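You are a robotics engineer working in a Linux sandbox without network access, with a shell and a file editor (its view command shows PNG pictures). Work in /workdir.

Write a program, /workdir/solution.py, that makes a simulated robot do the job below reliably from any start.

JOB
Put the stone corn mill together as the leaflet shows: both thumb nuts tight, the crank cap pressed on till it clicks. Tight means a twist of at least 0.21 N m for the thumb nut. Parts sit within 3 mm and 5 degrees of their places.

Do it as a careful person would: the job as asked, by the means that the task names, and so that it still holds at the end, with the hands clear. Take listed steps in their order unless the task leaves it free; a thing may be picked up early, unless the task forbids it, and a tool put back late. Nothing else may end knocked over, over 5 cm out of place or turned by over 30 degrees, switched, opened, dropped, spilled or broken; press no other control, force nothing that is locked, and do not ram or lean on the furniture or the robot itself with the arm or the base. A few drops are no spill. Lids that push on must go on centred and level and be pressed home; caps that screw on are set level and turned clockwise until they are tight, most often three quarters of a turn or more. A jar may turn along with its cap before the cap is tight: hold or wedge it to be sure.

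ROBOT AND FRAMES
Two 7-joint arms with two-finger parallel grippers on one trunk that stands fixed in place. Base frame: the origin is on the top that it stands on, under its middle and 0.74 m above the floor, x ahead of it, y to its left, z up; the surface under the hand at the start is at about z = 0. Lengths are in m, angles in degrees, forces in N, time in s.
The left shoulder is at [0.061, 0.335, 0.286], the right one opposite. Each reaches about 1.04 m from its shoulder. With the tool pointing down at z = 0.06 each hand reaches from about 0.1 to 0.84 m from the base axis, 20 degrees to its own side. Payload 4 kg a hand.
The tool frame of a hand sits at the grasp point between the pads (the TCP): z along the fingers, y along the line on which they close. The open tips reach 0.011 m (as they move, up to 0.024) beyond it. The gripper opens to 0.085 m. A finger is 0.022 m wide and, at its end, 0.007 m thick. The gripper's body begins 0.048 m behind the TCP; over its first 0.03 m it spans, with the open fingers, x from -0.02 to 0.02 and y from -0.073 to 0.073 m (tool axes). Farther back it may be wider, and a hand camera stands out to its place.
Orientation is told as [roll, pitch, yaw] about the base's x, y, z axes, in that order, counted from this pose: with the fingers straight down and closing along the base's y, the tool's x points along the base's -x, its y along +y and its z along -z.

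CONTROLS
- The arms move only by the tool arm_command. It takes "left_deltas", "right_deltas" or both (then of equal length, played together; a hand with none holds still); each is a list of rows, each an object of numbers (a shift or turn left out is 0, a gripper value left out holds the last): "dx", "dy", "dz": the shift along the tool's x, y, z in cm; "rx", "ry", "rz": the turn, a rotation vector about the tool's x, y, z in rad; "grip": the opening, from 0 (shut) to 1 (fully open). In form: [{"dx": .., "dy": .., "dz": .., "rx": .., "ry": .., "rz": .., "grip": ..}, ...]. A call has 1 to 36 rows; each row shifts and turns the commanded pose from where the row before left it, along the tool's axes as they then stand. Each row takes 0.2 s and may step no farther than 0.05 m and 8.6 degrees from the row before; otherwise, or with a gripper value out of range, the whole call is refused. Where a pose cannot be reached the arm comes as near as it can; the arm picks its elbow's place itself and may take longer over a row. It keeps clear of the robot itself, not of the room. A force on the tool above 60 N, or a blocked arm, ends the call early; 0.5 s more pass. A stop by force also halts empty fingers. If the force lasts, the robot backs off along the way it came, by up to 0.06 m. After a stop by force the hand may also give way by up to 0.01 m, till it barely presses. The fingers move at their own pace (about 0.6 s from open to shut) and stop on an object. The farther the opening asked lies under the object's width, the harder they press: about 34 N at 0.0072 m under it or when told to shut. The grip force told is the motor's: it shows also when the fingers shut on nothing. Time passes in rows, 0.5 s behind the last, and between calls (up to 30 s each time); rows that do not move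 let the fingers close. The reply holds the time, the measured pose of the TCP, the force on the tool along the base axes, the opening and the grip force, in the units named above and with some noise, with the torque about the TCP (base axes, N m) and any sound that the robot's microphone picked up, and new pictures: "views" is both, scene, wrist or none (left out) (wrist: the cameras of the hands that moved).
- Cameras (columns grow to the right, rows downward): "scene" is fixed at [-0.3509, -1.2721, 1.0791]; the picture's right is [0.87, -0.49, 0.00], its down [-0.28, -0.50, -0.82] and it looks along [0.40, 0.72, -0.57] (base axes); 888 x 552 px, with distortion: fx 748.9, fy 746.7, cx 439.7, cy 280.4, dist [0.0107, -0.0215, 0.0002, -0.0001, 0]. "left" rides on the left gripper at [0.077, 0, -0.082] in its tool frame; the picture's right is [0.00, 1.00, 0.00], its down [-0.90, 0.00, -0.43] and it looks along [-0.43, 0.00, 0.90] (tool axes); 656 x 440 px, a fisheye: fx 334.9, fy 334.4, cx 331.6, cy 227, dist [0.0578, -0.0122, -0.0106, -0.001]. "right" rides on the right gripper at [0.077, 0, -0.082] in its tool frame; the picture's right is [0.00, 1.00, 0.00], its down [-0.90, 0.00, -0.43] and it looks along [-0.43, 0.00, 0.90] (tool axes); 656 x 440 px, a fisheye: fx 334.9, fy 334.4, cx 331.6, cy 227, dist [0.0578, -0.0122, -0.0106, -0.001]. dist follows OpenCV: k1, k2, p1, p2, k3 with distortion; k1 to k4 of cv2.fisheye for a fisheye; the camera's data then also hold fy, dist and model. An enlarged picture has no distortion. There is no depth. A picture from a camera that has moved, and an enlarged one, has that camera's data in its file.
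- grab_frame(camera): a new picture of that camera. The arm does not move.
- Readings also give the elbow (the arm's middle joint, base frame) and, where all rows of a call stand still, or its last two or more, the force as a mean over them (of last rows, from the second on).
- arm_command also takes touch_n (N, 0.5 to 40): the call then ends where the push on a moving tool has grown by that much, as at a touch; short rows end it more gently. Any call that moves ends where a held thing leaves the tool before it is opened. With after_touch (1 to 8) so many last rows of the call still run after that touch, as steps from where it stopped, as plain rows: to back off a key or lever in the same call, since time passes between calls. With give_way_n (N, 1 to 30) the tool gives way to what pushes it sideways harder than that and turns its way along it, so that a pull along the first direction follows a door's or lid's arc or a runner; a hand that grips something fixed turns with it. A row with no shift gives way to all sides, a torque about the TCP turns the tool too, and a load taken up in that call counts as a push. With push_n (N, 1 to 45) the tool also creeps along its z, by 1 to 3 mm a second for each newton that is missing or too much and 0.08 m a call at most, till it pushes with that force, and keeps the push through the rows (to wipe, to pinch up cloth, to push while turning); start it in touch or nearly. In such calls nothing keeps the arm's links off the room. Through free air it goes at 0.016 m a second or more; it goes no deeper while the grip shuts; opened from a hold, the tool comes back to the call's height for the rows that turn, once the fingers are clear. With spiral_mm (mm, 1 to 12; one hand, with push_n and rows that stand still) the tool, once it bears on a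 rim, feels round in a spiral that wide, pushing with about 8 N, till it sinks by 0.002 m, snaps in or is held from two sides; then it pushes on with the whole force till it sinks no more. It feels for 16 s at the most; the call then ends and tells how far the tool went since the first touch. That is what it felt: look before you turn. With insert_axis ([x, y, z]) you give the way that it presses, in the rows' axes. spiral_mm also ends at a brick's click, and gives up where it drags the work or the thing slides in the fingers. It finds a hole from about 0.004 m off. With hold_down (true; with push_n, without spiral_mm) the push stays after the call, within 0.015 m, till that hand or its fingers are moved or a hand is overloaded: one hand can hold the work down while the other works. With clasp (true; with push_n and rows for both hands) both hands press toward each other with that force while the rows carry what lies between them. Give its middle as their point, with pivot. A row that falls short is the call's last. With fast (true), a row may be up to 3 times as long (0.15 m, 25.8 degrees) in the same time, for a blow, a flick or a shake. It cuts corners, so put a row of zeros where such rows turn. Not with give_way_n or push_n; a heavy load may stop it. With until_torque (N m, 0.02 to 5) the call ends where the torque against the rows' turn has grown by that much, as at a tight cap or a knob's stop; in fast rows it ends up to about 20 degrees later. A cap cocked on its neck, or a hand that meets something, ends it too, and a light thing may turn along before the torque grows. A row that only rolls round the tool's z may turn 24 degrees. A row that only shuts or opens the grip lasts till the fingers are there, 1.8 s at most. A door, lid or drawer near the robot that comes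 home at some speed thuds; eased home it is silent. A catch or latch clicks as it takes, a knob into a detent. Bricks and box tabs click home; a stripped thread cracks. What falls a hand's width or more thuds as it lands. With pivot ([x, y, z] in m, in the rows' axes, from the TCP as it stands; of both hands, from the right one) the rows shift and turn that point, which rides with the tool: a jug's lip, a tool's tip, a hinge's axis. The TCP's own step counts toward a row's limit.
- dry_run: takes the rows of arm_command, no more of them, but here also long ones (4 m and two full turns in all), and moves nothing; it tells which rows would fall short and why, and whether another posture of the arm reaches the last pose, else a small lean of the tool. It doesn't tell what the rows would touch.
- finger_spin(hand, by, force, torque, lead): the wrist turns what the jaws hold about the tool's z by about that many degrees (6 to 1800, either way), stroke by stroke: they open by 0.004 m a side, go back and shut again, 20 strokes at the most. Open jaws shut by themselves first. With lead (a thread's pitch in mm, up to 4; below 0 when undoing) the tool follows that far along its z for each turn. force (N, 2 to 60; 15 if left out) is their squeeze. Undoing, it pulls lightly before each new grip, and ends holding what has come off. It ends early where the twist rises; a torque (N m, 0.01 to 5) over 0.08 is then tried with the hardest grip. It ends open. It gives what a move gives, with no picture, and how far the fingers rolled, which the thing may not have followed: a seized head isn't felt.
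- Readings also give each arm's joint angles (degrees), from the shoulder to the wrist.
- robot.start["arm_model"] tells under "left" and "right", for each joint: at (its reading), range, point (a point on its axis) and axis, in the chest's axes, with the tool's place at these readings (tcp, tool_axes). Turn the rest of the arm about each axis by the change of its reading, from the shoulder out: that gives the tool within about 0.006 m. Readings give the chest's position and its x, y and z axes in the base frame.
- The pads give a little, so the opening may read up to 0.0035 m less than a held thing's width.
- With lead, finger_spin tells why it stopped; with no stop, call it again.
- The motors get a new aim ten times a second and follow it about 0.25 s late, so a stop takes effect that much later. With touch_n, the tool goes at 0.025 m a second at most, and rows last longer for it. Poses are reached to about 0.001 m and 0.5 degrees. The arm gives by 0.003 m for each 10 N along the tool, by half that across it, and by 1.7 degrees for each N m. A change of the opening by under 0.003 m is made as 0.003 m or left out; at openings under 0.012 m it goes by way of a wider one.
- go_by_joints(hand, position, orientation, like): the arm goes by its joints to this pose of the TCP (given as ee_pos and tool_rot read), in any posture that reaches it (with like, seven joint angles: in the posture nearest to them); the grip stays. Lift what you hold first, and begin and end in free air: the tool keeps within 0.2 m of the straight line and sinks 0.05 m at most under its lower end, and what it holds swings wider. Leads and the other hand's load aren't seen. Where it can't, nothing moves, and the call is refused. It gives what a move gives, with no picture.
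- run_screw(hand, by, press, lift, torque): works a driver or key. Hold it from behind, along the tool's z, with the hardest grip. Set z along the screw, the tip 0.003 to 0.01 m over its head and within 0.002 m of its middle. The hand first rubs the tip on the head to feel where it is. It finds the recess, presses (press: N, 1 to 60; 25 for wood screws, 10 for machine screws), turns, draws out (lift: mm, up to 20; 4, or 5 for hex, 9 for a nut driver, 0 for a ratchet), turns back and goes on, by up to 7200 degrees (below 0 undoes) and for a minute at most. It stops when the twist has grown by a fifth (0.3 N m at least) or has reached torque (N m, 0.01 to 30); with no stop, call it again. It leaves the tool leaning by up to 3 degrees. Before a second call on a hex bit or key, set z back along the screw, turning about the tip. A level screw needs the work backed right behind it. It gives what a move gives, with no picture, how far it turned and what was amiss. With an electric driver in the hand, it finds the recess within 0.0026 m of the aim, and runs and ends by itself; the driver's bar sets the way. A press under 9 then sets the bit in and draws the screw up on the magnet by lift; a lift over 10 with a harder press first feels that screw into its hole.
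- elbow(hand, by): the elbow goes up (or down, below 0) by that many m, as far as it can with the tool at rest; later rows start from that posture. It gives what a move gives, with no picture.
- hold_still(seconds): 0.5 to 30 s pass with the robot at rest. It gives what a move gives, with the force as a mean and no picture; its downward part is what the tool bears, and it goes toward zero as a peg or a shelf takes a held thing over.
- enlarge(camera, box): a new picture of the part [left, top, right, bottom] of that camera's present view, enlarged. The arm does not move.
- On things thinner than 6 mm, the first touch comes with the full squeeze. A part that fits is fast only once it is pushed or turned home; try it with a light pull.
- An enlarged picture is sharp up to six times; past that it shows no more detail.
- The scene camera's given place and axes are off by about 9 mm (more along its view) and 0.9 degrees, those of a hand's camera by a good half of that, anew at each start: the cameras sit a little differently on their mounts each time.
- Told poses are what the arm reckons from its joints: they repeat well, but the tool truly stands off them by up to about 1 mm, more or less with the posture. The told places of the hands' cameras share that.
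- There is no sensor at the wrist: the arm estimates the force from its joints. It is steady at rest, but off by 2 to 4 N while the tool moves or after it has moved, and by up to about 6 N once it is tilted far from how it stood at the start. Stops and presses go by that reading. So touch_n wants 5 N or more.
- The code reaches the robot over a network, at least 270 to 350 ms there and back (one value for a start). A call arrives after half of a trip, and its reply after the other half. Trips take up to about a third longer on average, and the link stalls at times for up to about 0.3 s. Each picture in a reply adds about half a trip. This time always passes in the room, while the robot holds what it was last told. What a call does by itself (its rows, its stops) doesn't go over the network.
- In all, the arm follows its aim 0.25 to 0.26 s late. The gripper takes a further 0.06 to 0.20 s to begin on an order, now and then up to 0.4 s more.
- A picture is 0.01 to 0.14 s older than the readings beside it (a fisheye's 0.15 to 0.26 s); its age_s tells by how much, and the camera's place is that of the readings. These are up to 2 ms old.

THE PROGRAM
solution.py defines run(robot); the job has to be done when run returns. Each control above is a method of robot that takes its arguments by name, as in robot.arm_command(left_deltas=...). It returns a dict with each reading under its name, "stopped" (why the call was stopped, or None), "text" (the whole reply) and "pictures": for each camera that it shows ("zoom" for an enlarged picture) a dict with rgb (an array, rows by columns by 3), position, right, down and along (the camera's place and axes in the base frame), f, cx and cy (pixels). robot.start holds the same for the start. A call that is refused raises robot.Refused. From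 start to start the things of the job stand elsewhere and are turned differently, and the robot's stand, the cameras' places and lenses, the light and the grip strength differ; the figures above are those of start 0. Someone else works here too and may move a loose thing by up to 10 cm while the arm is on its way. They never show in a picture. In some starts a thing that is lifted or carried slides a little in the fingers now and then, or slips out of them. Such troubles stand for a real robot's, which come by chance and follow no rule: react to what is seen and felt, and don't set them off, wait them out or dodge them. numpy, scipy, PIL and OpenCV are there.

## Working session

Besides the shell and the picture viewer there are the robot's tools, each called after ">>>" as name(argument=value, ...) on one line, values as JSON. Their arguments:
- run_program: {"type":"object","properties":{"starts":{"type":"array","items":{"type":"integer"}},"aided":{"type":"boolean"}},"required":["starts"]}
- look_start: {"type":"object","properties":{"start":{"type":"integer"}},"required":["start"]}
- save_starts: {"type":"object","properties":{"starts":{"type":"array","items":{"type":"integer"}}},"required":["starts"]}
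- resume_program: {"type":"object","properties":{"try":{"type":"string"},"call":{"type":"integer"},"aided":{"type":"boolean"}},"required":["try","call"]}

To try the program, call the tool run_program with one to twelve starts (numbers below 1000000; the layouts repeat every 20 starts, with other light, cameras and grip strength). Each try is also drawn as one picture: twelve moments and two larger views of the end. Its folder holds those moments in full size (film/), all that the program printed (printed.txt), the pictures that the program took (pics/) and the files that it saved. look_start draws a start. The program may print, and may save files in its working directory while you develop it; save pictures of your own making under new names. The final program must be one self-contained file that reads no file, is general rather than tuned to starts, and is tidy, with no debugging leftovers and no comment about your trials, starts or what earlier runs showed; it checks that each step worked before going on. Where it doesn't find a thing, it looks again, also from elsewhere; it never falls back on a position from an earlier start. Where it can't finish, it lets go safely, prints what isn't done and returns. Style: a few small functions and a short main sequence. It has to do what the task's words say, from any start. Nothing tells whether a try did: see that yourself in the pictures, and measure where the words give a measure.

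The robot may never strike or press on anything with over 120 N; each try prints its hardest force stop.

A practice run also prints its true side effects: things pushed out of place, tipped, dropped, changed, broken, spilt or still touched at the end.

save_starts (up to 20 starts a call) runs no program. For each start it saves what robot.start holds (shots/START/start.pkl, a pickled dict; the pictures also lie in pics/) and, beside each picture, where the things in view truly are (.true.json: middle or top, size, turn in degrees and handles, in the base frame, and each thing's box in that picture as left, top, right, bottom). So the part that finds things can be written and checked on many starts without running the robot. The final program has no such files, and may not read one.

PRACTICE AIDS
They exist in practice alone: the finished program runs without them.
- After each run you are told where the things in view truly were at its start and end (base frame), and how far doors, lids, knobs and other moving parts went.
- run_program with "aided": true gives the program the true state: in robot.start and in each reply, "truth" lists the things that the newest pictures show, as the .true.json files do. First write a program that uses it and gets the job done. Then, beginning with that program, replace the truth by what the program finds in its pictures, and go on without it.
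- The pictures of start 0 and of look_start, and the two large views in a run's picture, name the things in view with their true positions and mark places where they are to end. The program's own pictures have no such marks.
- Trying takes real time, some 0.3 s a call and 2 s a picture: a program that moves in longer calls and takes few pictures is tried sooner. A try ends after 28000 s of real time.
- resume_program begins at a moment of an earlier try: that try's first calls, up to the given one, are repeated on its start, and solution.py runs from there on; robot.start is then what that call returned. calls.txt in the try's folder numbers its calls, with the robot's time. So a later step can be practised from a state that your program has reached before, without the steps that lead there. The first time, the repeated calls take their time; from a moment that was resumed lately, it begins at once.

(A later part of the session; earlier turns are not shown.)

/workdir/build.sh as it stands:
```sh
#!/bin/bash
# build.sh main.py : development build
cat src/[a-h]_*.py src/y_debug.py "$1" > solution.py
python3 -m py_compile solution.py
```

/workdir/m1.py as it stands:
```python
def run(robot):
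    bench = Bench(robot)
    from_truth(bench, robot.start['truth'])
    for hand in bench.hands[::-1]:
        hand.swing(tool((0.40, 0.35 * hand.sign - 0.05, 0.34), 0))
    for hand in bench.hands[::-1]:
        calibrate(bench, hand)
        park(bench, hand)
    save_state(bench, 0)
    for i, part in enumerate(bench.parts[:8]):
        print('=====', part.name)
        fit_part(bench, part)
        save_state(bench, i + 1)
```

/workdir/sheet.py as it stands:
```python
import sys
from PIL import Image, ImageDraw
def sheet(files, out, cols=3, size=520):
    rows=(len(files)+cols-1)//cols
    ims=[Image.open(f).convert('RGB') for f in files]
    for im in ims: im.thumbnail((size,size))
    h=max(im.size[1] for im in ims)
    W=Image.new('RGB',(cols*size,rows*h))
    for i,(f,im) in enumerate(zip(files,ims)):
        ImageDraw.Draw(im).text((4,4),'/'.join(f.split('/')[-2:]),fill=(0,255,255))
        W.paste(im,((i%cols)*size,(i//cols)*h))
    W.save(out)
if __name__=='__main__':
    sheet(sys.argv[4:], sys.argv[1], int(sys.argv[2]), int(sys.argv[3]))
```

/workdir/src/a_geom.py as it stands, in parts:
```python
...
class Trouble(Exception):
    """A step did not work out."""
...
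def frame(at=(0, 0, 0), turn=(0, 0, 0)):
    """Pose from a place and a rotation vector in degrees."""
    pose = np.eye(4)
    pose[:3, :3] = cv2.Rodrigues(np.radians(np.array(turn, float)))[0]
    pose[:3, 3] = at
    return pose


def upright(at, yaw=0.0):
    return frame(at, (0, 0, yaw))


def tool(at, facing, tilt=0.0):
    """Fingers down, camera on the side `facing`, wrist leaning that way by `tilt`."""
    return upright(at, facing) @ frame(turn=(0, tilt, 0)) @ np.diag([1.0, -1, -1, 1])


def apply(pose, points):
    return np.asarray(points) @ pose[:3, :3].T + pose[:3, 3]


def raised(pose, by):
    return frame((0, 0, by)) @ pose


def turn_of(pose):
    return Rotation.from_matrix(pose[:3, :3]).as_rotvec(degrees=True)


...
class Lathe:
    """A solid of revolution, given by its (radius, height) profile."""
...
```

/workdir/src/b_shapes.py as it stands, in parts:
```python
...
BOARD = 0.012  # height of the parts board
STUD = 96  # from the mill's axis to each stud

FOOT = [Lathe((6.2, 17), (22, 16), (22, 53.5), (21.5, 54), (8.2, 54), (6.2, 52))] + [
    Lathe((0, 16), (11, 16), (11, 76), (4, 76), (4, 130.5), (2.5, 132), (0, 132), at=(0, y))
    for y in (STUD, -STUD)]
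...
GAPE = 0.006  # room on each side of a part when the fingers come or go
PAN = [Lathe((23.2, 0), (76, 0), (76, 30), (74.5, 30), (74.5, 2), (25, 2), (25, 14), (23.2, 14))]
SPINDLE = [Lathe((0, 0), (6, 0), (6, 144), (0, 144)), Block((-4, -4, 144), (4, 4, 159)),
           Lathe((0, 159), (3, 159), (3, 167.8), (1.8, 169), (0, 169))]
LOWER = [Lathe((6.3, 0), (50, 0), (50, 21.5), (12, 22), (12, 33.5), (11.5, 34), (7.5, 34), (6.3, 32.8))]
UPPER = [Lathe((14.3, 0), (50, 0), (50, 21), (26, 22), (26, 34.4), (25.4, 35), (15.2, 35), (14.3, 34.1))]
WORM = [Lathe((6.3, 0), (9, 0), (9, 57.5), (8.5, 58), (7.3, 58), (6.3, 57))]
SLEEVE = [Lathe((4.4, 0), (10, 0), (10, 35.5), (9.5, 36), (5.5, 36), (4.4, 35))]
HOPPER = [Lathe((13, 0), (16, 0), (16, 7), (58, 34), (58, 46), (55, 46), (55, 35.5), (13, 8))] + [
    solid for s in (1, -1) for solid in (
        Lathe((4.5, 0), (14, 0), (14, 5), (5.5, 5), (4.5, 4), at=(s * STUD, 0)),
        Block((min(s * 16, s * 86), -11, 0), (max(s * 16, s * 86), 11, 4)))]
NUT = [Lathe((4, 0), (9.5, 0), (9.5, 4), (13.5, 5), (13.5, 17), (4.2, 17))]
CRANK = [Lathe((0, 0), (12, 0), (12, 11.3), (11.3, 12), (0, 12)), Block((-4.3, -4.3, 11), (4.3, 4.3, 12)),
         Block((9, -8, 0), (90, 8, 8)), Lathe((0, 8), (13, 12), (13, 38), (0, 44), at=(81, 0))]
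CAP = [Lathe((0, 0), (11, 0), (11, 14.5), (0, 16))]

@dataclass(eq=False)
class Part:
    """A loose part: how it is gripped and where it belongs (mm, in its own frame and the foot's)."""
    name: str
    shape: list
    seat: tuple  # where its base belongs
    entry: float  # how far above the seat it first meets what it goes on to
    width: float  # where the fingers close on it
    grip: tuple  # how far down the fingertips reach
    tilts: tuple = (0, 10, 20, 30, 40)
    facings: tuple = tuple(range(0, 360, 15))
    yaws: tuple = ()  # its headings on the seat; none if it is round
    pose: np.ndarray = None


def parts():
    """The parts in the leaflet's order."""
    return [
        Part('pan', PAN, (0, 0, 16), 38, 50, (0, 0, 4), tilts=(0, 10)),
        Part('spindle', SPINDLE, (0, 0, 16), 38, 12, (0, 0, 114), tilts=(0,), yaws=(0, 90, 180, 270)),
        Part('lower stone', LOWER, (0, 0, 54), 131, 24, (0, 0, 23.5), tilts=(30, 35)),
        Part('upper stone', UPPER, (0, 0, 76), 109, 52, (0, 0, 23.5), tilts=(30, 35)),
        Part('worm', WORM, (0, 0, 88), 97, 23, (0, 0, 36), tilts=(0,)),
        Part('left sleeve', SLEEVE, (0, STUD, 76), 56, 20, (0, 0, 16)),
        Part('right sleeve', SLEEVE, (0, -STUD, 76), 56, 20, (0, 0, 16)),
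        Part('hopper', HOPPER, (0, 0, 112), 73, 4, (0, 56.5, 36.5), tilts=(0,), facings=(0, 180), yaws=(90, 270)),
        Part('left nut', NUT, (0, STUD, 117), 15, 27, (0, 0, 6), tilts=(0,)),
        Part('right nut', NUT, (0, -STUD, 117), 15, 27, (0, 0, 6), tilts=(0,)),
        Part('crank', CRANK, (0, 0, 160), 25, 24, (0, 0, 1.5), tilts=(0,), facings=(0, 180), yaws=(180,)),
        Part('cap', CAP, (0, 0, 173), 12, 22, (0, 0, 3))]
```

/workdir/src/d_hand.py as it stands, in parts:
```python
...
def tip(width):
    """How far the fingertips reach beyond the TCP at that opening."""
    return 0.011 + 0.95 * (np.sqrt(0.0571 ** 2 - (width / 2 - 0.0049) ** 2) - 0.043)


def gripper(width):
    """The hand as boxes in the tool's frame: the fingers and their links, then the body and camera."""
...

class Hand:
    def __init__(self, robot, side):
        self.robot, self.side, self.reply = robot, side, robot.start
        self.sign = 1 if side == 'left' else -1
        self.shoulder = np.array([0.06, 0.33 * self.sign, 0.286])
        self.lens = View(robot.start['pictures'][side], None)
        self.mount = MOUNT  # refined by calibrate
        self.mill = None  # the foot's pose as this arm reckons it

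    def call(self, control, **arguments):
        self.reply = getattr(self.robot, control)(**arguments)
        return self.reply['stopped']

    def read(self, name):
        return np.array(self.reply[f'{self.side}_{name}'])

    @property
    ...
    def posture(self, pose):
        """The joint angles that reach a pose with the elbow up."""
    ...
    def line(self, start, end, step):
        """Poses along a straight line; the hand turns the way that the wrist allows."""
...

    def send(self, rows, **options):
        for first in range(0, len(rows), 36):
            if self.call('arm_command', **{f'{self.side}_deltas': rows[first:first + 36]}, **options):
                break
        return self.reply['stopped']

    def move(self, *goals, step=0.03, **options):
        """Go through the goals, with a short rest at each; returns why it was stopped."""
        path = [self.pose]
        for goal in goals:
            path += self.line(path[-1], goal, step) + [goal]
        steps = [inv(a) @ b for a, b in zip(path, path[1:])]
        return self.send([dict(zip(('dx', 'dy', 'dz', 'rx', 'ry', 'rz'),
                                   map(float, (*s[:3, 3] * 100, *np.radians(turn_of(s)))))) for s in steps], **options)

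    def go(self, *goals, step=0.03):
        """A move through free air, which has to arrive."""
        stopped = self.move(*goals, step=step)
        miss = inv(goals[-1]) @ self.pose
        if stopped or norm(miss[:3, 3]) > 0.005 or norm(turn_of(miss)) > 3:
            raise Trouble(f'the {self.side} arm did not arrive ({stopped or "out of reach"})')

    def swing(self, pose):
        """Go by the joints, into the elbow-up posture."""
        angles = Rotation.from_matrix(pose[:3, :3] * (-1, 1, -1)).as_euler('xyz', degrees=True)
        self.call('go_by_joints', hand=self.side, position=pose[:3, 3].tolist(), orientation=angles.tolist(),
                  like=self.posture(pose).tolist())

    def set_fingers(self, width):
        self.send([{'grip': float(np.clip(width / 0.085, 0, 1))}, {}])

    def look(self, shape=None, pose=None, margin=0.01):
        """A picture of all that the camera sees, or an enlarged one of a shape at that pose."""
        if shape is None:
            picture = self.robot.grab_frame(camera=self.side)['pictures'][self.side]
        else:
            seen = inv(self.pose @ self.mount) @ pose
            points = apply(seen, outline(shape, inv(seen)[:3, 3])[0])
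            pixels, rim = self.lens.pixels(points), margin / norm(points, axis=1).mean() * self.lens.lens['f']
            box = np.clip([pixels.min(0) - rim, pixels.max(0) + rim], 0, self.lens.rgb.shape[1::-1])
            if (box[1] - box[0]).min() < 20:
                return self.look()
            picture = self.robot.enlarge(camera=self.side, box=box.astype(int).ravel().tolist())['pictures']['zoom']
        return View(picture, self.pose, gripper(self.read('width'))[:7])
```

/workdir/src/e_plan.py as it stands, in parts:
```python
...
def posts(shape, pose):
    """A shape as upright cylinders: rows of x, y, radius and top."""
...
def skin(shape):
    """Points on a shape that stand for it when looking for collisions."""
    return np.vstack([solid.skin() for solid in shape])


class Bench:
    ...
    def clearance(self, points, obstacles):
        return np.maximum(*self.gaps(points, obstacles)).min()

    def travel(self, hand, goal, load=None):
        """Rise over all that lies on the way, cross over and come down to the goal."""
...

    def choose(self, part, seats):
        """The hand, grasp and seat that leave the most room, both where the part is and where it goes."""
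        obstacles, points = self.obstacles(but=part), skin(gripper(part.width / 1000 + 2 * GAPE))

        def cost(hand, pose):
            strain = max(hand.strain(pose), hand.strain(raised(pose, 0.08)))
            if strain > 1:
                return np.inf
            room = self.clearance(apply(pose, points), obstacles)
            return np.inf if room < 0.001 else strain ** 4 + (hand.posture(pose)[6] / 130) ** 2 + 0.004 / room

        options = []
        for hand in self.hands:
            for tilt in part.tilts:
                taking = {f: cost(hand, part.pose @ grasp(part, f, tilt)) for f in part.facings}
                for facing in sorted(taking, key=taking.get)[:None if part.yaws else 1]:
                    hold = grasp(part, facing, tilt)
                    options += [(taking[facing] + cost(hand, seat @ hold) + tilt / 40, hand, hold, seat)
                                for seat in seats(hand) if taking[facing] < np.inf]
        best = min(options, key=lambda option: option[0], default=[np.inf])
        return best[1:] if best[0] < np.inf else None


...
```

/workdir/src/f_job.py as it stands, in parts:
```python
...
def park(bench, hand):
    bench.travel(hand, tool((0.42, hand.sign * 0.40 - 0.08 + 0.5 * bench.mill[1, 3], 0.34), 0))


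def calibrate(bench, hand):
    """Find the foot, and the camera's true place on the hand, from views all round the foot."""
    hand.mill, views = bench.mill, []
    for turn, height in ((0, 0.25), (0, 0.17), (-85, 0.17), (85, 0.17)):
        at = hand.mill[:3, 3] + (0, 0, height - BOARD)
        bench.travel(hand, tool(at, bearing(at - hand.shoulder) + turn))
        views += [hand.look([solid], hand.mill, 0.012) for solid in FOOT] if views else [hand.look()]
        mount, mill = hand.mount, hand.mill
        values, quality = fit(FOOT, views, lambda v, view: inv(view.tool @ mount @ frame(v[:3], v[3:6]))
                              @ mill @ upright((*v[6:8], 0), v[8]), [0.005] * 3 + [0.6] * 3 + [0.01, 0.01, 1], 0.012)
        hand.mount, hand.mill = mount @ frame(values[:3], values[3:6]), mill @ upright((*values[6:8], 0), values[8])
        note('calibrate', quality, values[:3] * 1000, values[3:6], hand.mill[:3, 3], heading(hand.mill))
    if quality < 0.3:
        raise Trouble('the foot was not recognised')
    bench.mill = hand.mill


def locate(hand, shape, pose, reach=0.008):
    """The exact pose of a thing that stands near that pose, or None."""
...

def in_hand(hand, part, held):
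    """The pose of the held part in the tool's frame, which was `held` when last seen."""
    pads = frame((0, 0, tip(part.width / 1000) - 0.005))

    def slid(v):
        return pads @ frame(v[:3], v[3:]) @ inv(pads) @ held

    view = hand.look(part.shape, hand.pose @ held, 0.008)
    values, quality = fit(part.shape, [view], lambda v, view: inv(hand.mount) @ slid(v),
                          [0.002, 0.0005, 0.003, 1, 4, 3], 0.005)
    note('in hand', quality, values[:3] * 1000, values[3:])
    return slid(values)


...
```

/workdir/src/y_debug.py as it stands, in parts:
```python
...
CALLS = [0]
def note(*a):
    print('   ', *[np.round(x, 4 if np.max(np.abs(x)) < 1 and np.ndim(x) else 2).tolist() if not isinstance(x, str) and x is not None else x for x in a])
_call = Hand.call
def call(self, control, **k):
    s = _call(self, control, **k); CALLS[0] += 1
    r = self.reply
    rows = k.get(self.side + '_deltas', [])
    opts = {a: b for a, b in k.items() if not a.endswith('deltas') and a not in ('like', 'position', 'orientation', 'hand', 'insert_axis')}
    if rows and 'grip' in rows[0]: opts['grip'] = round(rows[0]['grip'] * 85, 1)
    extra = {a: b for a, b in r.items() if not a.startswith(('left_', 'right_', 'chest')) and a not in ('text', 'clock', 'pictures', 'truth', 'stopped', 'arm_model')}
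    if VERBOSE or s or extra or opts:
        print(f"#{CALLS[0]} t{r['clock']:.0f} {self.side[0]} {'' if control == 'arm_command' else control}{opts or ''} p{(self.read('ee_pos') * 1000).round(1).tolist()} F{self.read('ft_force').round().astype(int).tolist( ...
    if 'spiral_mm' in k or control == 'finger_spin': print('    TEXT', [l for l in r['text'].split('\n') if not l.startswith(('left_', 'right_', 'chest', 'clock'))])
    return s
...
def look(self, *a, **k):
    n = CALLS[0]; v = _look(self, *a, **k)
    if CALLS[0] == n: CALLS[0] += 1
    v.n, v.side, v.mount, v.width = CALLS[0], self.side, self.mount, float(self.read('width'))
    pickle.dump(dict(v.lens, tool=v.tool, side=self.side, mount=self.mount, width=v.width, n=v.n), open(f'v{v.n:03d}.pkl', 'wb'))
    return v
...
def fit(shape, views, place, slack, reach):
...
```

```bash
cd /workdir && sed -e 's/{"left joints[^}]*\]}//; s/{"right joints[^}]*\]}//' runs/006_start0/printed.txt | cut -c1-200 | head -100
```

```text
#1 t7 r go_by_joints p[400.2, -400.0, 339.7] F[1, 3, 0] w85.1 q[-16, 6, -5, 95, 1, 80, 11]  
#2 t16 l go_by_joints p[400.1, 300.2, 339.8] F[1, 0, 0] w85.1 q[5, 4, 0, 96, 0, 80, -5]  
#3 t21 r  p[373.3, -39.6, 250.1] F[0, 2, 2] w85.1 q[25, 21, -24, 94, 9, 67, -9]  
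    (o004)    calibrate 0.84 [0.61, -1.57, 3.16] [0.0631, -0.0319, -0.0306] [0.3701, -0.0384, 0.012] -0.01
#5 t24 r  p[369.9, -38.5, 169.5] F[1, 2, 0] w85.1 q[27, 27, -23, 102, 12, 54, -11]  
    (o008)    calibrate 0.73 [0.42, -0.65, 1.13] [0.1715, -0.1531, -0.1285] [0.3704, -0.0382, 0.012] 0.06
#9 t30 r  p[370.9, -38.1, 170.5] F[0, 1, 0] w85.1 q[42, 24, -1, 102, 0, 53, -85]  
    (o012)    calibrate 0.71 [2.44, 0.04, 0.09] [0.0035, -0.081, -0.1156] [0.3719, -0.0398, 0.012] 0.18
#13 t40 r  p[371.5, -40.2, 170.7] F[0, 2, 0] w85.1 q[12, 32, -45, 102, 26, 57, 60]  
    (o016)    calibrate 0.67 [0.341, -0.1119, 0.0099] [-0.0183, -0.0611, -0.002] [0.3719, -0.0399, 0.012] 0.14
#17 t49 r  p[419.9, -499.8, 339.9] F[0, 3, 0] w85.1 q[-36, 13, -14, 86, 3, 82, 22]  
#18 t54 l  p[371.2, -39.8, 250.5] F[0, 0, 2] w85.1 q[37, 28, -20, 82, 10, 71, -8]  
    (o019)    calibrate 0.84 [0.04, 3.16, -6.29] [-0.0344, -0.1132, -0.0554] [0.3724, -0.0403, 0.012] 0.14
#20 t57 l  p[373.2, -40.6, 170.0] F[0, 0, 1] w85.1 q[38, 33, -19, 90, 12, 59, -10]  
    (o023)    calibrate 0.73 [-0.2332, 0.5345, -0.4433] [0.38, 0.0937, 0.0597] [0.3724, -0.0419, 0.012] 0.18
#24 t64 l  p[373.0, -41.8, 170.1] F[0, 0, 0] w85.1 q[25, 38, -41, 89, 26, 63, 63]  
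    (o027)    calibrate 0.7 [-0.87, 1.07, 0.42] [0.011, 0.0283, 0.0143] [0.3723, -0.0406, 0.012] 0.18
#28 t73 l  p[371.5, -39.7, 170.3] F[1, -2, 2] w85.1 q[52, 31, 4, 91, -2, 58, -83]  
    (o031)    calibrate 0.67 [-0.1648, 0.0837, 0.2245] [0.0132, 0.0802, 0.0508] [0.3722, -0.0404, 0.012] 0.18
#32 t82 l  p[420.1, 298.6, 340.9] F[0, 0, 3] w85.1 q[16, 7, 13, 93, -1, 80, -3]  
== state 0 after call 32
===== pan
#33 t84 r  p[420.1, -499.8, 340.0] F[0, 2, 1] w85.1 q[-36, 12, -14, 87, 3, 81, 22]  
#34 t85 l {'grip': 62.0} p[420.0, 298.7, 340.9] F[0, 0, 3] w62.3 q[16, 7, 13, 93, -1, 80, -3]  
#35 t90 l  p[519.1, 310.4, 92.2] F[-1, 0, 0] w62.3 q[11, 36, 13, 101, -10, 44, -15]  
    (o036)    locate 0.62 [-0.0851, 0.3069] 0.02
#37 t92 l  p[521.5, 309.9, 49.3] F[0, 0, 1] w62.3 q[10, 40, 11, 103, -12, 38, -14]  
#38 t94 l {'touch_n': 10} p[519.4, 309.9, 37.2] F[0, -1, 0] w62.3 q[10, 41, 11, 104, -12, 36, -13]  
#39 t95 l {'grip': 0.0} p[519.6, 309.6, 37.2] F[0, 0, 0] w52.8 q[10, 41, 11, 104, -12, 36, -13]  
    held [0.61, 0.04, 25.2]
    (o040)    in hand 0.6 [0.549, -0.2033, 0.1325] [-0.0763, 0.5072, -0.0754]
#41 t98 l  p[519.4, 310.1, 56.8] F[0, 0, 0] w52.8 q[10, 39, 12, 103, -12, 39, -14]  
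    (o042)    in hand 0.57 [0.6124, -0.2104, 0.2781] [0.0303, 0.6129, -0.0822]
#43 t104 l  p[371.2, -39.5, 102.9] F[0, 0, -1] w52.8 q[46, 37, -5, 95, 3, 49, -8]  
    (o044)    in hand 0.63 [0.1056, -0.0143, 0.1953] [-0.1802, 0.3497, 0.0122]
#45 t106 l  p[371.6, -39.8, 97.3] F[1, 0, 0] w52.8 q[47, 38, -4, 95, 4, 48, -8]  
#46 t109 l {'touch_n': 9} p[371.0, -40.2, 55.2] F[-1, 0, 2] w52.8 q[47, 42, -4, 97, 4, 43, -8] stopped in row 3 (left hand): the force on the tool changed by as much as was asked; the commanded pose n
    missing 1.52
#47 t127 l {'push_n': 10, 'spiral_mm': 4} p[370.6, -38.4, 54.7] F[-3, -2, 6] w52.8 q[47, 41, -4, 98, 4, 41, -9]  
    TEXT ["left joints allow a turn about the tool's z of: [230.0, -220.0]", 'the left tool went since the first touch: [-0.0009, 0.0018, -0.0007]']
    missing 1.04
#48 t128 l {'touch_n': 9} p[371.0, -38.3, 54.5] F[-1, -2, 0] w52.8 q[47, 41, -4, 98, 4, 41, -9] stopped in row 2 (left hand): the force on the tool changed by as much as was asked; the commanded pose 
    missing 0.84
#49 t130 l {'grip': 62.0} p[371.1, -38.3, 54.4] F[-1, -2, 0] w62.3 q[47, 41, -4, 98, 4, 41, -9]  
#50 t132 l  p[371.5, -38.0, 122.7] F[1, 0, 1] w62.3 q[46, 35, -5, 95, 4, 51, -8]  
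    (o051)    locate 0.48 [1.62, -0.09] -0.03
== state 1 after call 51
===== spindle
#52 t135 r  p[420.1, -499.8, 339.9] F[0, 2, 1] w85.1 q[-36, 12, -14, 87, 3, 81, 22]  
#53 t137 l {'grip': 24.0} p[371.4, -38.0, 122.4] F[1, 0, 1] w24.3 q[46, 35, -5, 95, 4, 51, -8]  
#54 t141 l  p[481.8, 125.4, 235.4] F[1, -1, 1] w24.3 q[25, 25, 0, 88, 0, 67, 5]  
    (o055)    locate 0.76 [0.0239, 0.2366] -2.72
#56 t143 l  p[482.2, 124.7, 162.2] F[2, 0, -1] w24.3 q[25, 30, -1, 94, 1, 56, 6]  
#57 t145 l {'touch_n': 10} p[482.6, 125.4, 149.9] F[1, 0, 0] w24.3 q[25, 31, -1, 95, 1, 54, 6]  
#58 t146 l {'grip': 0.0} p[482.6, 125.4, 151.1] F[1, 0, 0] w11.8 q[25, 31, -1, 95, 1, 54, 6]  
    held [0.17, 0.8, 139.1]
    (o059)    in hand 0.75 [0.0461, -0.7088, 0.0182] [-0.3044, 0.3832, -0.7077]
#60 t149 l  p[482.3, 124.9, 195.4] F[1, -1, 0] w11.8 q[25, 28, -1, 92, 1, 61, 6]  
    (o061)    in hand 0.85 [-0.1864, -0.7223, -0.0601] [-0.2483, 0.0368, -0.6877]
#62 t153 l  p[372.4, -40.3, 216.6] F[-1, -1, -1] w11.8 q[48, 28, -2, 86, 1, 66, -20]  
    (o063)    in hand 0.8 [0.0851, -0.0148, -0.0899] [0.0417, -0.0399, -0.1581]
#64 t155 l  p[372.6, -41.0, 210.3] F[-1, -1, -1] w11.8 q[48, 29, -2, 86, 1, 65, -20]  
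#65 t158 l {'touch_n': 9} p[372.3, -41.4, 169.2] F[-1, 1, 2] w11.8 q[48, 31, -2, 91, 2, 58, -20] stopped in row 3 (left hand): the force on the tool changed by as much as was asked; the commanded pose
    missing 2.26
#66 t175 l {'push_n': 10, 'spiral_mm': 4} p[370.3, -41.6, 168.4] F[2, 0, 6] w11.8 q[49, 31, -2, 91, 2, 57, -24]  
    TEXT ["left joints allow a turn about the tool's z of: [250.0, -200.0]", 'the left tool went since the first touch: [-0.0018, -0.0002, -0.0004]']
    missing 1.47
#67 t177 l {'touch_n': 9} p[370.8, -42.1, 168.4] F[1, 2, 14] w11.8 q[49, 31, -2, 91, 2, 57, -24]  
    missing 1.47
#68 t178 l {'grip': 24.0} p[370.6, -41.9, 168.4] F[1, -1, 0] w23.9 q[49, 31, -2, 91, 2, 57, -24]  
#69 t180 l  p[369.0, -40.9, 228.4] F[0, 1, 2] w23.9 q[49, 27, -2, 86, 1, 67, -23]  
Traceback (most recent call last):
  File "solution.py", line 701, in run
    fit_part(bench, part)
    ~~~~~~~~^^^^^^^^^^^^^
  File "solution.py", line 626, in fit_part
    hand.go(raised(hand.pose, part.entry / 1000 + 0.03))
    ~~~~~~~^^^^^^^^^^^^^^^^^^^^^^^^^^^^^^^^^^^^^^^^^^^^^
  File "solution.py", line 417, in go
    raise Trouble(f'the {self.side} arm did not arrive ({stopped or "out of reach"})')
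<run_path>.Trouble: the left arm did not arrive (out of reach)
```

```bash
cd /workdir && ls runs/006_start0/*.jpg | tr '\n' ' '; python3 sheet.py v/a.png 4 420 $(ls runs/006_start0/o*.jpg | tail -12)
```

```text
runs/006_start0/o004.jpg runs/006_start0/o008.jpg runs/006_start0/o012.jpg runs/006_start0/o016.jpg runs/006_start0/o019.jpg runs/006_start0/o023.jpg runs/006_start0/o027.jpg runs/006_start0/o031.jpg runs/006_start0/o036.jpg runs/006_start0/o040.jpg runs/006_start0/o042.jpg runs/006_start0/o044.jpg runs/006_start0/o051.jpg runs/006_start0/o055.jpg runs/006_start0/o059.jpg runs/006_start0/o061.jpg runs/006_start0/o063.jpg 
```

View /workdir/v/a.png

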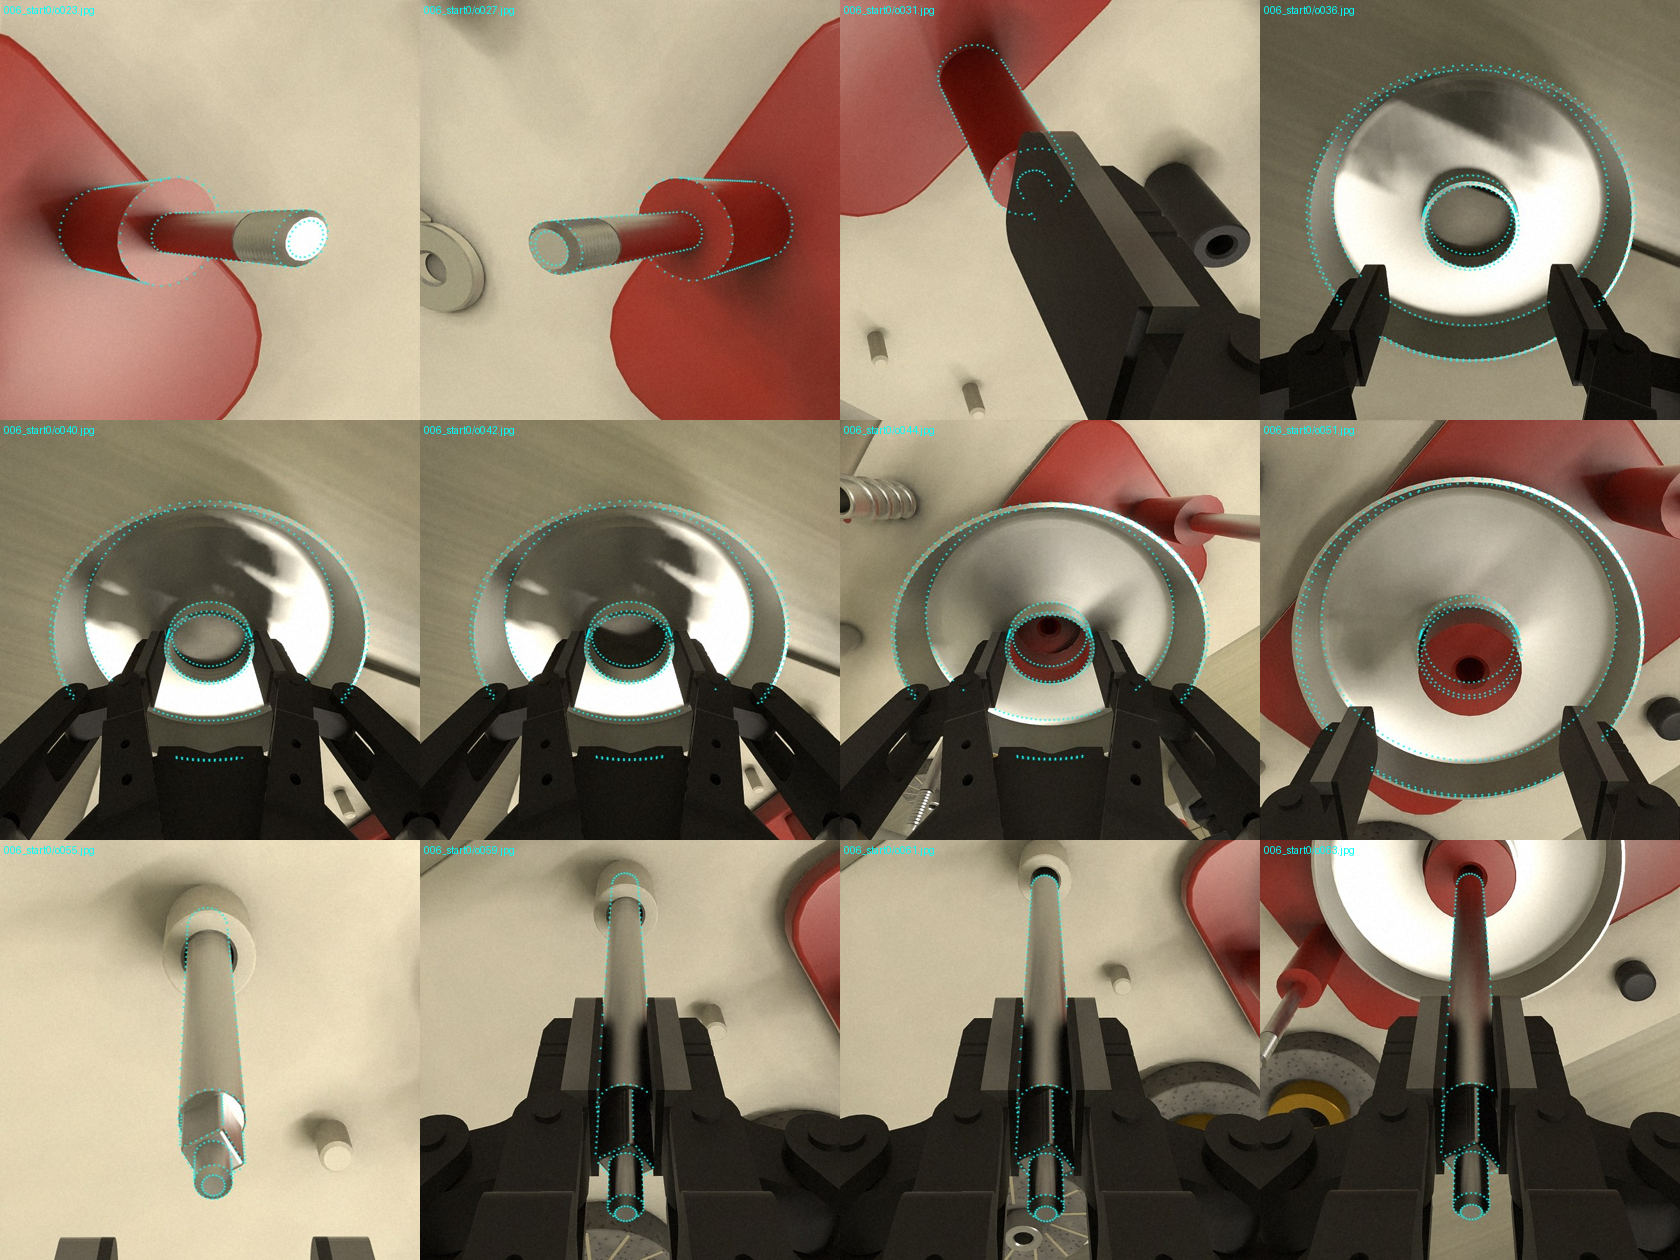

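```bash
cd /workdir && python3 - <<'E'
s=open('src/y_debug.py').read()
s=s.replace("""if not a.startswith(('left_', 'right_', 'chest'))""","""if not a.startswith(('left', 'right', 'chest', 'stopped'))""")
s=s.replace("{s or ''} {extra","{(s or '')[:110].replace('the force on the tool changed by as much as was asked; the commanded pose now lies on the row', 'TOUCH')} {extra")
s=s.replace("not l.startswith(('left_', 'right_', 'chest', 'clock'))","not l.startswith(('left', 'right', 'chest', 'clock'))")
open('src/y_debug.py','w').write(s)
E
cat > m2.py <<'E'
def run(robot):
    global VERBOSE
    VERBOSE = False
    h = Hand(robot, 'left')
    h.swing(tool((0.37, 0.0, 0.30), -40))
    P0 = h.pose
    def show(tag): 
        D = inv(P0) @ h.pose; print(tag, (D[:3, 3] * 1000).round(1), turn_of(D).round(1), h.reply['clock'])
    for i in range(6):
        h.send([{'dz': 2.0}]); show('down')
        h.send([{'dz': -2.0}]); show('up  ')
    for i in range(3):
        h.send([{}]); show('zero')
    for i in range(6):
        h.send([{'dx': 0.03}]); show('x+.3')
    for i in range(6):
        h.send([{'dx': -0.03}]); show('x-.3')
    for i in range(4):
        h.send([{'dx': 3.0}, {'dy': 3.0}, {'dx': -3.0}, {'dy': -3.0}]); show('loop')
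    h.send([{'dz': 0.3}] * 5); show('down slow')
    h.send([{'dz': 0.3}] * 5 + [{}] * 3); show('down slow')
    print(robot.dry_run(left_deltas=[{'dz': 0.3}])['text'])
E
./build.sh m2.py
```

```text
(no output)
```

>>> run_program(starts=[0], aided=true)

```text
start 0: the program ran to its end; ended at 49 s after 35 calls; force stops 0; side effects: none; picture: runs/007_start0/film.png
truly, at the start (base frame, m): masa pan middle [0.52, 0.31, 0.027], turned -158.0 degrees; mill spindle middle [0.482, 0.125, 0.097], turned -90.0 degrees; lower millstone middle [0.277, 0.275, 0.029], turned -90.0 degrees; upper millstone middle [0.277, 0.14, 0.03], turned -90.0 degrees; feed worm middle [0.503, -0.019, 0.041], turned 131.0 degrees; spacer sleeve middle [0.376, -0.242, 0.03], turned -102.0 degrees; spacer sleeve middle [0.223, -0.338, 0.03], turned 103.0 degrees; mill hopper middle [0.462, -0.302, 0.035], turned -90.0 degrees; mill crank middle [0.332, -0.297, 0.034], turned -90.0 degrees; thumb nut middle [0.281, -0.338, 0.021], turned 169.0 degrees; thumb nut middle [0.311, -0.396, 0.021], turned 57.0 degrees; crank cap middle [0.25, -0.087, 0.02], turned -166.0 degrees; mill foot middle [0.372, -0.04, 0.078], turned -90.0 degrees; mill leaflet middle [0.663, -0.078, 0.133], turned -88.0 degrees; white parts board middle [0.372, -0.04, 0.024], turned -90.0 degrees; red salsa jar middle [0.252, -0.535, 0.036], turned -100.0 degrees
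truly, at the end (base frame, m): masa pan middle [0.52, 0.31, 0.027], turned -158.0 degrees; mill spindle middle [0.482, 0.125, 0.097], turned -90.0 degrees; lower millstone middle [0.277, 0.275, 0.029], turned -90.0 degrees; upper millstone middle [0.277, 0.14, 0.03], turned -90.0 degrees; feed worm middle [0.503, -0.019, 0.041], turned 131.0 degrees; spacer sleeve middle [0.376, -0.242, 0.03], turned -102.0 degrees; spacer sleeve middle [0.223, -0.338, 0.03], turned 103.0 degrees; mill hopper middle [0.462, -0.302, 0.035], turned -90.0 degrees; mill crank middle [0.332, -0.297, 0.034], turned -90.0 degrees; thumb nut middle [0.281, -0.338, 0.021], turned 169.0 degrees; thumb nut middle [0.311, -0.396, 0.021], turned 57.0 degrees; crank cap middle [0.25, -0.087, 0.02], turned -166.0 degrees; mill foot middle [0.372, -0.04, 0.078], turned -90.0 degrees; white parts board middle [0.372, -0.04, 0.024], turned -90.0 degrees; mill leaflet middle [0.663, -0.078, 0.133], turned -88.0 degrees; red salsa jar middle [0.252, -0.535, 0.036], turned -100.0 degrees
down [-0.4  0.  19.9] [-0.  -0.   0.1] 9.4
up   [ 0.  -0.1 -0.2] [-0.  -0.   0.1] 10.5
down [-0. -0. 20.] [-0.  -0.   0.1] 11.8
up   [-0.5 -0.3 -0.9] [-0.  -0.   0.1] 12.8
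down [-0.  -0.3 20.3] [-0.  -0.1  0.1] 13.9
up   [-0.3 -0.4  0.1] [-0.  -0.   0.1] 14.9
down [-0.4 -0.4 20. ] [-0.  -0.1  0.1] 16.0
up   [-0.6 -0.5 -0.1] [-0.  -0.   0.1] 17.0
down [-0.  -0.2 19.9] [ 0. -0. -0.] 18.1
up   [-0.8 -0.1 -0.1] [-0.  -0.   0.1] 19.2
down [-0.4 -0.1 20.2] [-0.  -0.1  0.1] 20.2
up   [ 0.1 -0.2 -0.6] [-0.  -0.   0.1] 21.3
zero [ 0.2 -0.2 -0.1] [-0.  -0.   0.1] 22.4
zero [ 0.2 -0.3 -0.2] [-0.  -0.   0.1] 23.5
zero [ 0.2 -0.3 -0.2] [-0.  -0.   0.1] 24.5
x+.3 [ 0.2 -0.2 -0.2] [-0.  -0.   0.1] 25.6
x+.3 [ 0.2 -0.2 -0.2] [-0.  -0.   0.1] 26.6
x+.3 [ 0.2 -0.2 -0.2] [-0.  -0.   0.1] 27.7
x+.3 [ 1.2 -0.4 -0.1] [-0.  -0.   0.1] 28.7
x+.3 [ 1.2 -0.4 -0.2] [-0.  -0.   0.1] 29.8
x+.3 [ 1.2 -0.4 -0.2] [-0.  -0.   0.1] 30.9
x-.3 [ 1.2 -0.4 -0.2] [-0.  -0.   0.1] 31.9
x-.3 [ 1.2 -0.4 -0.2] [-0.  -0.   0.1] 33.0
x-.3 [ 1.2 -0.4 -0.2] [-0.  -0.   0.1] 34.1
x-.3 [ 0.1 -0.1 -0.4] [-0.  -0.   0.1] 35.1
x-.3 [ 0.2 -0.1 -0.4] [-0.  -0.   0.1] 36.2
x-.3 [ 0.2 -0.1 -0.4] [-0.  -0.   0.1] 37.3
loop [-0.6 -0.   0.1] [-0.1  0.1  0.1] 39.0
loop [-0.1 -0.   0.2] [-0.1 -0.   0.1] 40.7
loop [-0.3 -0.4 -0.4] [-0.1 -0.   0.1] 42.4
loop [-0.7 -0.4  0.1] [-0.1 -0.   0.1] 44.1
down slow [-0.5 -0.4 14.9] [-0.  -0.   0.1] 46.0
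down slow [-0.  -0.6 30. ] [-0.  -0.   0.1] 48.5
every row is in reach
```

```bash
cd /workdir && cat runs/007_start0/printed.txt | cut -c1-300
```

```text
down [-0.4  0.  19.9] [-0.  -0.   0.1] 9.4
up   [ 0.  -0.1 -0.2] [-0.  -0.   0.1] 10.5
down [-0. -0. 20.] [-0.  -0.   0.1] 11.8
up   [-0.5 -0.3 -0.9] [-0.  -0.   0.1] 12.8
down [-0.  -0.3 20.3] [-0.  -0.1  0.1] 13.9
up   [-0.3 -0.4  0.1] [-0.  -0.   0.1] 14.9
down [-0.4 -0.4 20. ] [-0.  -0.1  0.1] 16.0
up   [-0.6 -0.5 -0.1] [-0.  -0.   0.1] 17.0
down [-0.  -0.2 19.9] [ 0. -0. -0.] 18.1
up   [-0.8 -0.1 -0.1] [-0.  -0.   0.1] 19.2
down [-0.4 -0.1 20.2] [-0.  -0.1  0.1] 20.2
up   [ 0.1 -0.2 -0.6] [-0.  -0.   0.1] 21.3
zero [ 0.2 -0.2 -0.1] [-0.  -0.   0.1] 22.4
zero [ 0.2 -0.3 -0.2] [-0.  -0.   0.1] 23.5
zero [ 0.2 -0.3 -0.2] [-0.  -0.   0.1] 24.5
x+.3 [ 0.2 -0.2 -0.2] [-0.  -0.   0.1] 25.6
x+.3 [ 0.2 -0.2 -0.2] [-0.  -0.   0.1] 26.6
x+.3 [ 0.2 -0.2 -0.2] [-0.  -0.   0.1] 27.7
x+.3 [ 1.2 -0.4 -0.1] [-0.  -0.   0.1] 28.7
x+.3 [ 1.2 -0.4 -0.2] [-0.  -0.   0.1] 29.8
x+.3 [ 1.2 -0.4 -0.2] [-0.  -0.   0.1] 30.9
x-.3 [ 1.2 -0.4 -0.2] [-0.  -0.   0.1] 31.9
x-.3 [ 1.2 -0.4 -0.2] [-0.  -0.   0.1] 33.0
x-.3 [ 1.2 -0.4 -0.2] [-0.  -0.   0.1] 34.1
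x-.3 [ 0.1 -0.1 -0.4] [-0.  -0.   0.1] 35.1
x-.3 [ 0.2 -0.1 -0.4] [-0.  -0.   0.1] 36.2
x-.3 [ 0.2 -0.1 -0.4] [-0.  -0.   0.1] 37.3
loop [-0.6 -0.   0.1] [-0.1  0.1  0.1] 39.0
loop [-0.1 -0.   0.2] [-0.1 -0.   0.1] 40.7
loop [-0.3 -0.4 -0.4] [-0.1 -0.   0.1] 42.4
loop [-0.7 -0.4  0.1] [-0.1 -0.   0.1] 44.1
down slow [-0.5 -0.4 14.9] [-0.  -0.   0.1] 46.0
down slow [-0.  -0.6 30. ] [-0.  -0.   0.1] 48.5
every row is in reach
```

```bash
cd /workdir && python3 - <<'E'
s=open('src/b_shapes.py').read()
s=s[:s.index('@dataclass(eq=False)')]
s=s.replace("Lathe((6.2, 17), (22, 16),","Lathe((6.2, 18), (22, 18),").replace("Lathe((0, 16), (11, 16), (11, 76)","Lathe((0, 18), (11, 18), (11, 76)")
s=s.replace("LOWER = ","HEAD = [Lathe((0, 132), (6, 132), (6, 144), (0, 144))] + SPINDLE[1:]\nLOWER = ")
s+='''@dataclass
class Grip:
    """Where a part may be gripped (mm, in its own frame)."""
    at: tuple  # how far down the fingertips reach
    width: float
    tilts: tuple = (0, 10, 20, 30, 40)
    facings: tuple = tuple(range(0, 360, 15))

    def pose(self, facing, tilt):
        sine = np.sin(np.radians(tilt))
        at = np.array(self.at) / 1000 + (0, 0, 0.011 * (1 - abs(sine)) * abs(sine))
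        return tool(at, facing, tilt) @ frame((-0.011 * sine, 0, -tip(self.width / 1000)))


@dataclass(eq=False)
class Part:
    name: str
    shape: list
    seat: tuple  # where its base belongs (mm, in the foot's frame)
    entry: float  # how far above the seat it first meets what it goes on to (mm)
    grip: Grip
    spare: Grip = None  # for moving it to where the proper grip is possible
    yaws: tuple = ()  # its headings on the seat; none if it is round
    pose: np.ndarray = None


def parts():
    """The parts in the leaflet's order."""
    nut = Grip((0, 0, 6), 27, (0,)), Grip((0, 0, 4), 27)
    return [
        Part('pan', PAN, (0, 0, 18), 36, Grip((0, 0, 4), 53, (0, 10))),
        Part('spindle', SPINDLE, (0, 0, 18), 36, Grip((0, 0, 114), 12, (0,)), yaws=(0, 90, 180, 270)),
        Part('lower stone', LOWER, (0, 0, 54), 133, Grip((0, 0, 23.5), 24, (30, 35))),
        Part('upper stone', UPPER, (0, 0, 76), 111, Grip((0, 0, 23.5), 52, (30, 35))),
        Part('worm', WORM, (0, 0, 88), 99, Grip((0, 0, 37), 23, (0,)), Grip((0, 0, 30), 23)),
        Part('left sleeve', SLEEVE, (0, STUD, 76), 56, Grip((0, 0, 16), 20)),
        Part('right sleeve', SLEEVE, (0, -STUD, 76), 56, Grip((0, 0, 16), 20)),
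        Part('hopper', HOPPER, (0, 0, 112), 75, Grip((0, 56.5, 36.5), 4, (0,), (0, 180)), yaws=(90, 270)),
        Part('left nut', NUT, (0, STUD, 117), 15, *nut),
        Part('right nut', NUT, (0, -STUD, 117), 15, *nut),
        Part('crank', CRANK, (0, 0, 162), 25, Grip((0, 0, 1.5), 24, (0,), (0, 180)), Grip((82, 0, 16), 26), (180,)),
        Part('cap', CAP, (0, 0, 175), 12, Grip((0, 0, 3), 22, (0,)), Grip((0, 0, 3), 22))]
'''
open('src/b_shapes.py','w').write(s)

s=open('src/d_hand.py').read()
s=s.replace("""        self.mill = None  # the foot's pose as this arm reckons it
""","""        self.mill = None  # the foot's pose as this arm reckons it
        self.aim = self.pose  # the commanded pose, from which rows count
""")
s=s.replace("""        self.reply = getattr(self.robot, control)(**arguments)
        return self.reply['stopped']
""","""        self.reply = getattr(self.robot, control)(**arguments)
        miss = inv(self.aim) @ self.pose
        lost = self.reply['stopped'] or norm(miss[:3, 3]) > 0.0015 or norm(turn_of(miss)) > 1
        self.aim = self.pose if lost else self.aim @ frame(miss[:3, 3] / 3, turn_of(miss) / 3)
        return self.reply['stopped']
""")
a=s.index("    def send("); b=s.index("    def swing(")
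s=s[:a]+'''    def send(self, rows, **options):
        return self.call('arm_command', **{f'{self.side}_deltas': rows}, **options)

    def move(self, *goals, step=0.03, **options):
        """Go through the goals, with a short rest at each; returns why it was stopped."""
        path = [self.aim]
        for goal in goals:
            path += self.line(path[-1], goal, step) + [goal]
        for first in range(0, len(path) - 1, 36):
            piece = path[first:first + 37]
            self.aim = piece[-1]
            if self.send([row(inv(a) @ b) for a, b in zip(piece, piece[1:])], **options):
                break
        return self.reply['stopped']

    def go(self, *goals, step=0.03):
        """A move through free air, which has to arrive."""
        for way in (goals, goals[-1:]):
            stopped = self.move(*way, step=step)
            miss = inv(goals[-1]) @ self.pose
            if stopped or norm(miss[:3, 3]) > 0.015:
                break
            if norm(miss[:3, 3]) < 0.002 and norm(turn_of(miss)) < 1.5:
                return
        raise Trouble(f'the {self.side} arm did not arrive ({stopped or "out of reach"})')

'''+s[b:]
s=s.replace('''class Hand:''','''def row(step):
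    values = (*step[:3, 3] * 100, *np.radians(turn_of(step)))
    return dict(zip(('dx', 'dy', 'dz', 'rx', 'ry', 'rz'), map(float, values)))


class Hand:''')
s=s.replace("gripper(self.read('width'))[:7])","gripper(self.read('width'))[:7])")
open('src/d_hand.py','w').write(s)

s=open('src/e_plan.py').read()
a=s.index("    def choose(")
s=s[:a]+'''    def choose(self, part, grip, places):
        """The hand, grasp and place that leave the most room, both where the part is and where it goes."""
        obstacles, points = self.obstacles(but=part), skin(gripper(grip.width / 1000 + 2 * GAPE))

        def cost(hand, pose):
            strain = max(hand.strain(pose), hand.strain(raised(pose, 0.08)))
            room = self.clearance(apply(pose, points), obstacles) if strain < 1 else 0
            if room < 0.001:
                return np.inf
            across = max(0, -hand.sign * pose[1, 3] - 0.1)
            return strain ** 4 + (hand.posture(pose)[6] / 130) ** 2 + 0.004 / room + 4 * across

        options = []
        for hand in self.hands:
            for tilt in grip.tilts:
                taking = {facing: cost(hand, part.pose @ grip.pose(facing, tilt)) for facing in grip.facings}
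                for facing in sorted(taking, key=taking.get)[:None if part.yaws else 1]:
                    hold = grip.pose(facing, tilt)
                    options += [(taking[facing] + cost(hand, place @ hold) + tilt / 40, hand, hold, place)
                                for place in places(hand) if taking[facing] < np.inf]
        best = min(options, key=lambda option: option[0], default=[np.inf])
        return best[1:] if best[0] < np.inf else None

    def free_places(self, part):
        """Poses on a free patch of the board, near the part and in easy reach."""
        obstacles, points = self.obstacles(but=part), skin(part.shape)

        def cost(place):
            room = self.clearance(apply(place, points), obstacles)
            near = min(norm((place[:3, 3] - hand.shoulder)[:2]) for hand in self.hands)
            return norm(place[:3, 3] - part.pose[:3, 3]) + 0.004 / max(room, 1e-6) + 5 * max(0, 0.3 - near)

        yaws = (135, 180, 225) if part.yaws else range(0, 360, 15)
        spots = [self.mill @ frame((x, y, 0)) for x in np.arange(-0.14, 0.141, 0.02) for y in np.arange(-0.36, 0.361, 0.02)]
        if part.yaws:
            return sorted((spot @ upright((0, 0, 0), yaw) for spot in spots for yaw in yaws), key=cost)[:12]
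        spot = min(spots, key=cost)
        return [spot @ upright((0, 0, 0), yaw) for yaw in yaws]


def seats(part, mill):
    """The poses in which a part is at home."""
    return [mill @ upright(np.array(part.seat) / 1000, yaw) for yaw in part.yaws or range(0, 360, 15)]
'''
open('src/e_plan.py','w').write(s)

s=open('src/f_job.py').read()
a=s.index("def in_hand(")
s=s[:a]+'''class Load:
    """A part in a hand."""

    def __init__(self, bench, part, grip, hand, hold):
        """Take the part up."""
        self.bench, self.part, self.hand, self.width = bench, part, hand, grip.width / 1000
        for other in bench.hands:
            if other is not hand:
                park(bench, other)
        hand.set_fingers(self.width + 2 * GAPE)
        top = posts(part.shape, part.pose)[:, 3].max()
        bench.travel(hand, raised(part.pose @ hold, 0.03 + top - BOARD - grip.at[2] / 1000))
        part.pose = locate(hand, part.shape, part.pose)
        if part.pose is None:
            raise Trouble(f'the {part.name} is not where it was')
        hand.go(raised(part.pose @ hold, 0.012))
        hand.move(part.pose @ hold, touch_n=10)
        hand.set_fingers(0)
        self.held = inv(hand.pose) @ part.pose
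        note('held', self.held[:3, 3] * 1000)
        self.inspect()
        hand.go(raised(hand.aim, 0.045 if part.name == 'spindle' else 0.02), step=0.01)
        self.inspect()

    @property
    def pose(self):
        return self.hand.pose @ self.held

    def inspect(self):
        """See how the part sits in the fingers now."""
        hand, held, pads = self.hand, self.held, frame((0, 0, tip(self.width) - 0.005))

        def slid(v):
            return pads @ frame(v[:3], v[3:]) @ inv(pads) @ held

        view = hand.look(self.part.shape, self.pose, 0.008)
        values, quality = fit(self.part.shape, [view], lambda v, view: inv(hand.mount) @ slid(v),
                              [0.002, 0.0005, 0.003, 1, 4, 3], 0.005)
        note('in hand', quality, values[:3] * 1000, values[3:])
        self.held = slid(values)
        self.part.pose = self.pose

    def carry(self, place):
        """Bring the part to that pose, and from a little above it, with a last look."""
        self.bench.travel(self.hand, raised(place, 0.008) @ inv(self.held), self.part)
        self.inspect()
        self.hand.go(place @ inv(self.held))

    def above(self, place):
        return self.pose[2, 3] - place[2, 3]

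    def sink(self, place, step=0.003):
        """Straight down, until it touches."""
        self.hand.move(raised(self.hand.aim, -self.above(place) - 0.006), step=step, touch_n=7)
        note('above', self.above(place) * 1000)

    def seat(self, place):
        """Slide the part down to its place, feeling for the way where it catches."""
        for _ in range(4):
            self.sink(place)
            if self.above(place) < 0.003:
                return
            self.hand.send([{}], push_n=10, spiral_mm=4, insert_axis=(-self.hand.pose[2, :3]).tolist())
        raise Trouble(f'the {self.part.name} does not go down')

    def release(self, place, rise):
        self.hand.set_fingers(self.width + 2 * GAPE)
        self.part.pose = place
        self.hand.go(raised(self.hand.aim, rise))


def fetch(bench, part):
    """Take a part in its proper grip, after moving it into the open if need be; returns it and its seat."""
    plan = bench.choose(part, part.grip, lambda hand: seats(part, hand.mill))
    if plan is None:
        places, grip = bench.free_places(part), part.spare or part.grip
        plan = bench.choose(part, grip, lambda hand: places)
        if plan is None:
            raise Trouble(f'no way to take the {part.name}')
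        load, place = Load(bench, part, grip, *plan[:2]), plan[2]
        load.carry(raised(place, 0.006))
        load.sink(place, 0.002)
        load.release(place, 0.04)
        return fetch(bench, part)
    return Load(bench, part, part.grip, *plan[:2]), plan[2]


def fit_part(bench, part):
    load, seat = fetch(bench, part)
    load.carry(raised(seat, part.entry / 1000 + 0.005))
    load.seat(seat)
    load.release(seat, part.entry / 1000 + 0.03)
    locate(load.hand, part.shape, seat, 0.004)
'''
open('src/f_job.py','w').write(s)

s=open('src/y_debug.py').read()
s=s.replace("    s = _call(self, control, **k); CALLS[0] += 1\n","    aim = self.aim; s = _call(self, control, **k); CALLS[0] += 1\n    d = ((self.pose[:3, 3] - aim[:3, 3]) * 1000).round(1).tolist()\n")
s=s.replace(".round(1).tolist()} F{",".round(1).tolist()} d{d} F{")
s=s.replace("np.round(x, 4 if np.max(np.abs(x)) < 1 and np.ndim(x) else 2)","np.round(x, 2)")
open('src/y_debug.py','w').write(s)
s=open('src/f_job.py').read()
s=s.replace("values[3:6], hand.mill[:3, 3], heading","values[3:6], hand.mill[:3, 3] * 1000, heading")
open('src/f_job.py','w').write(s)
E
./build.sh m1.py
```

```text
(no output)
```

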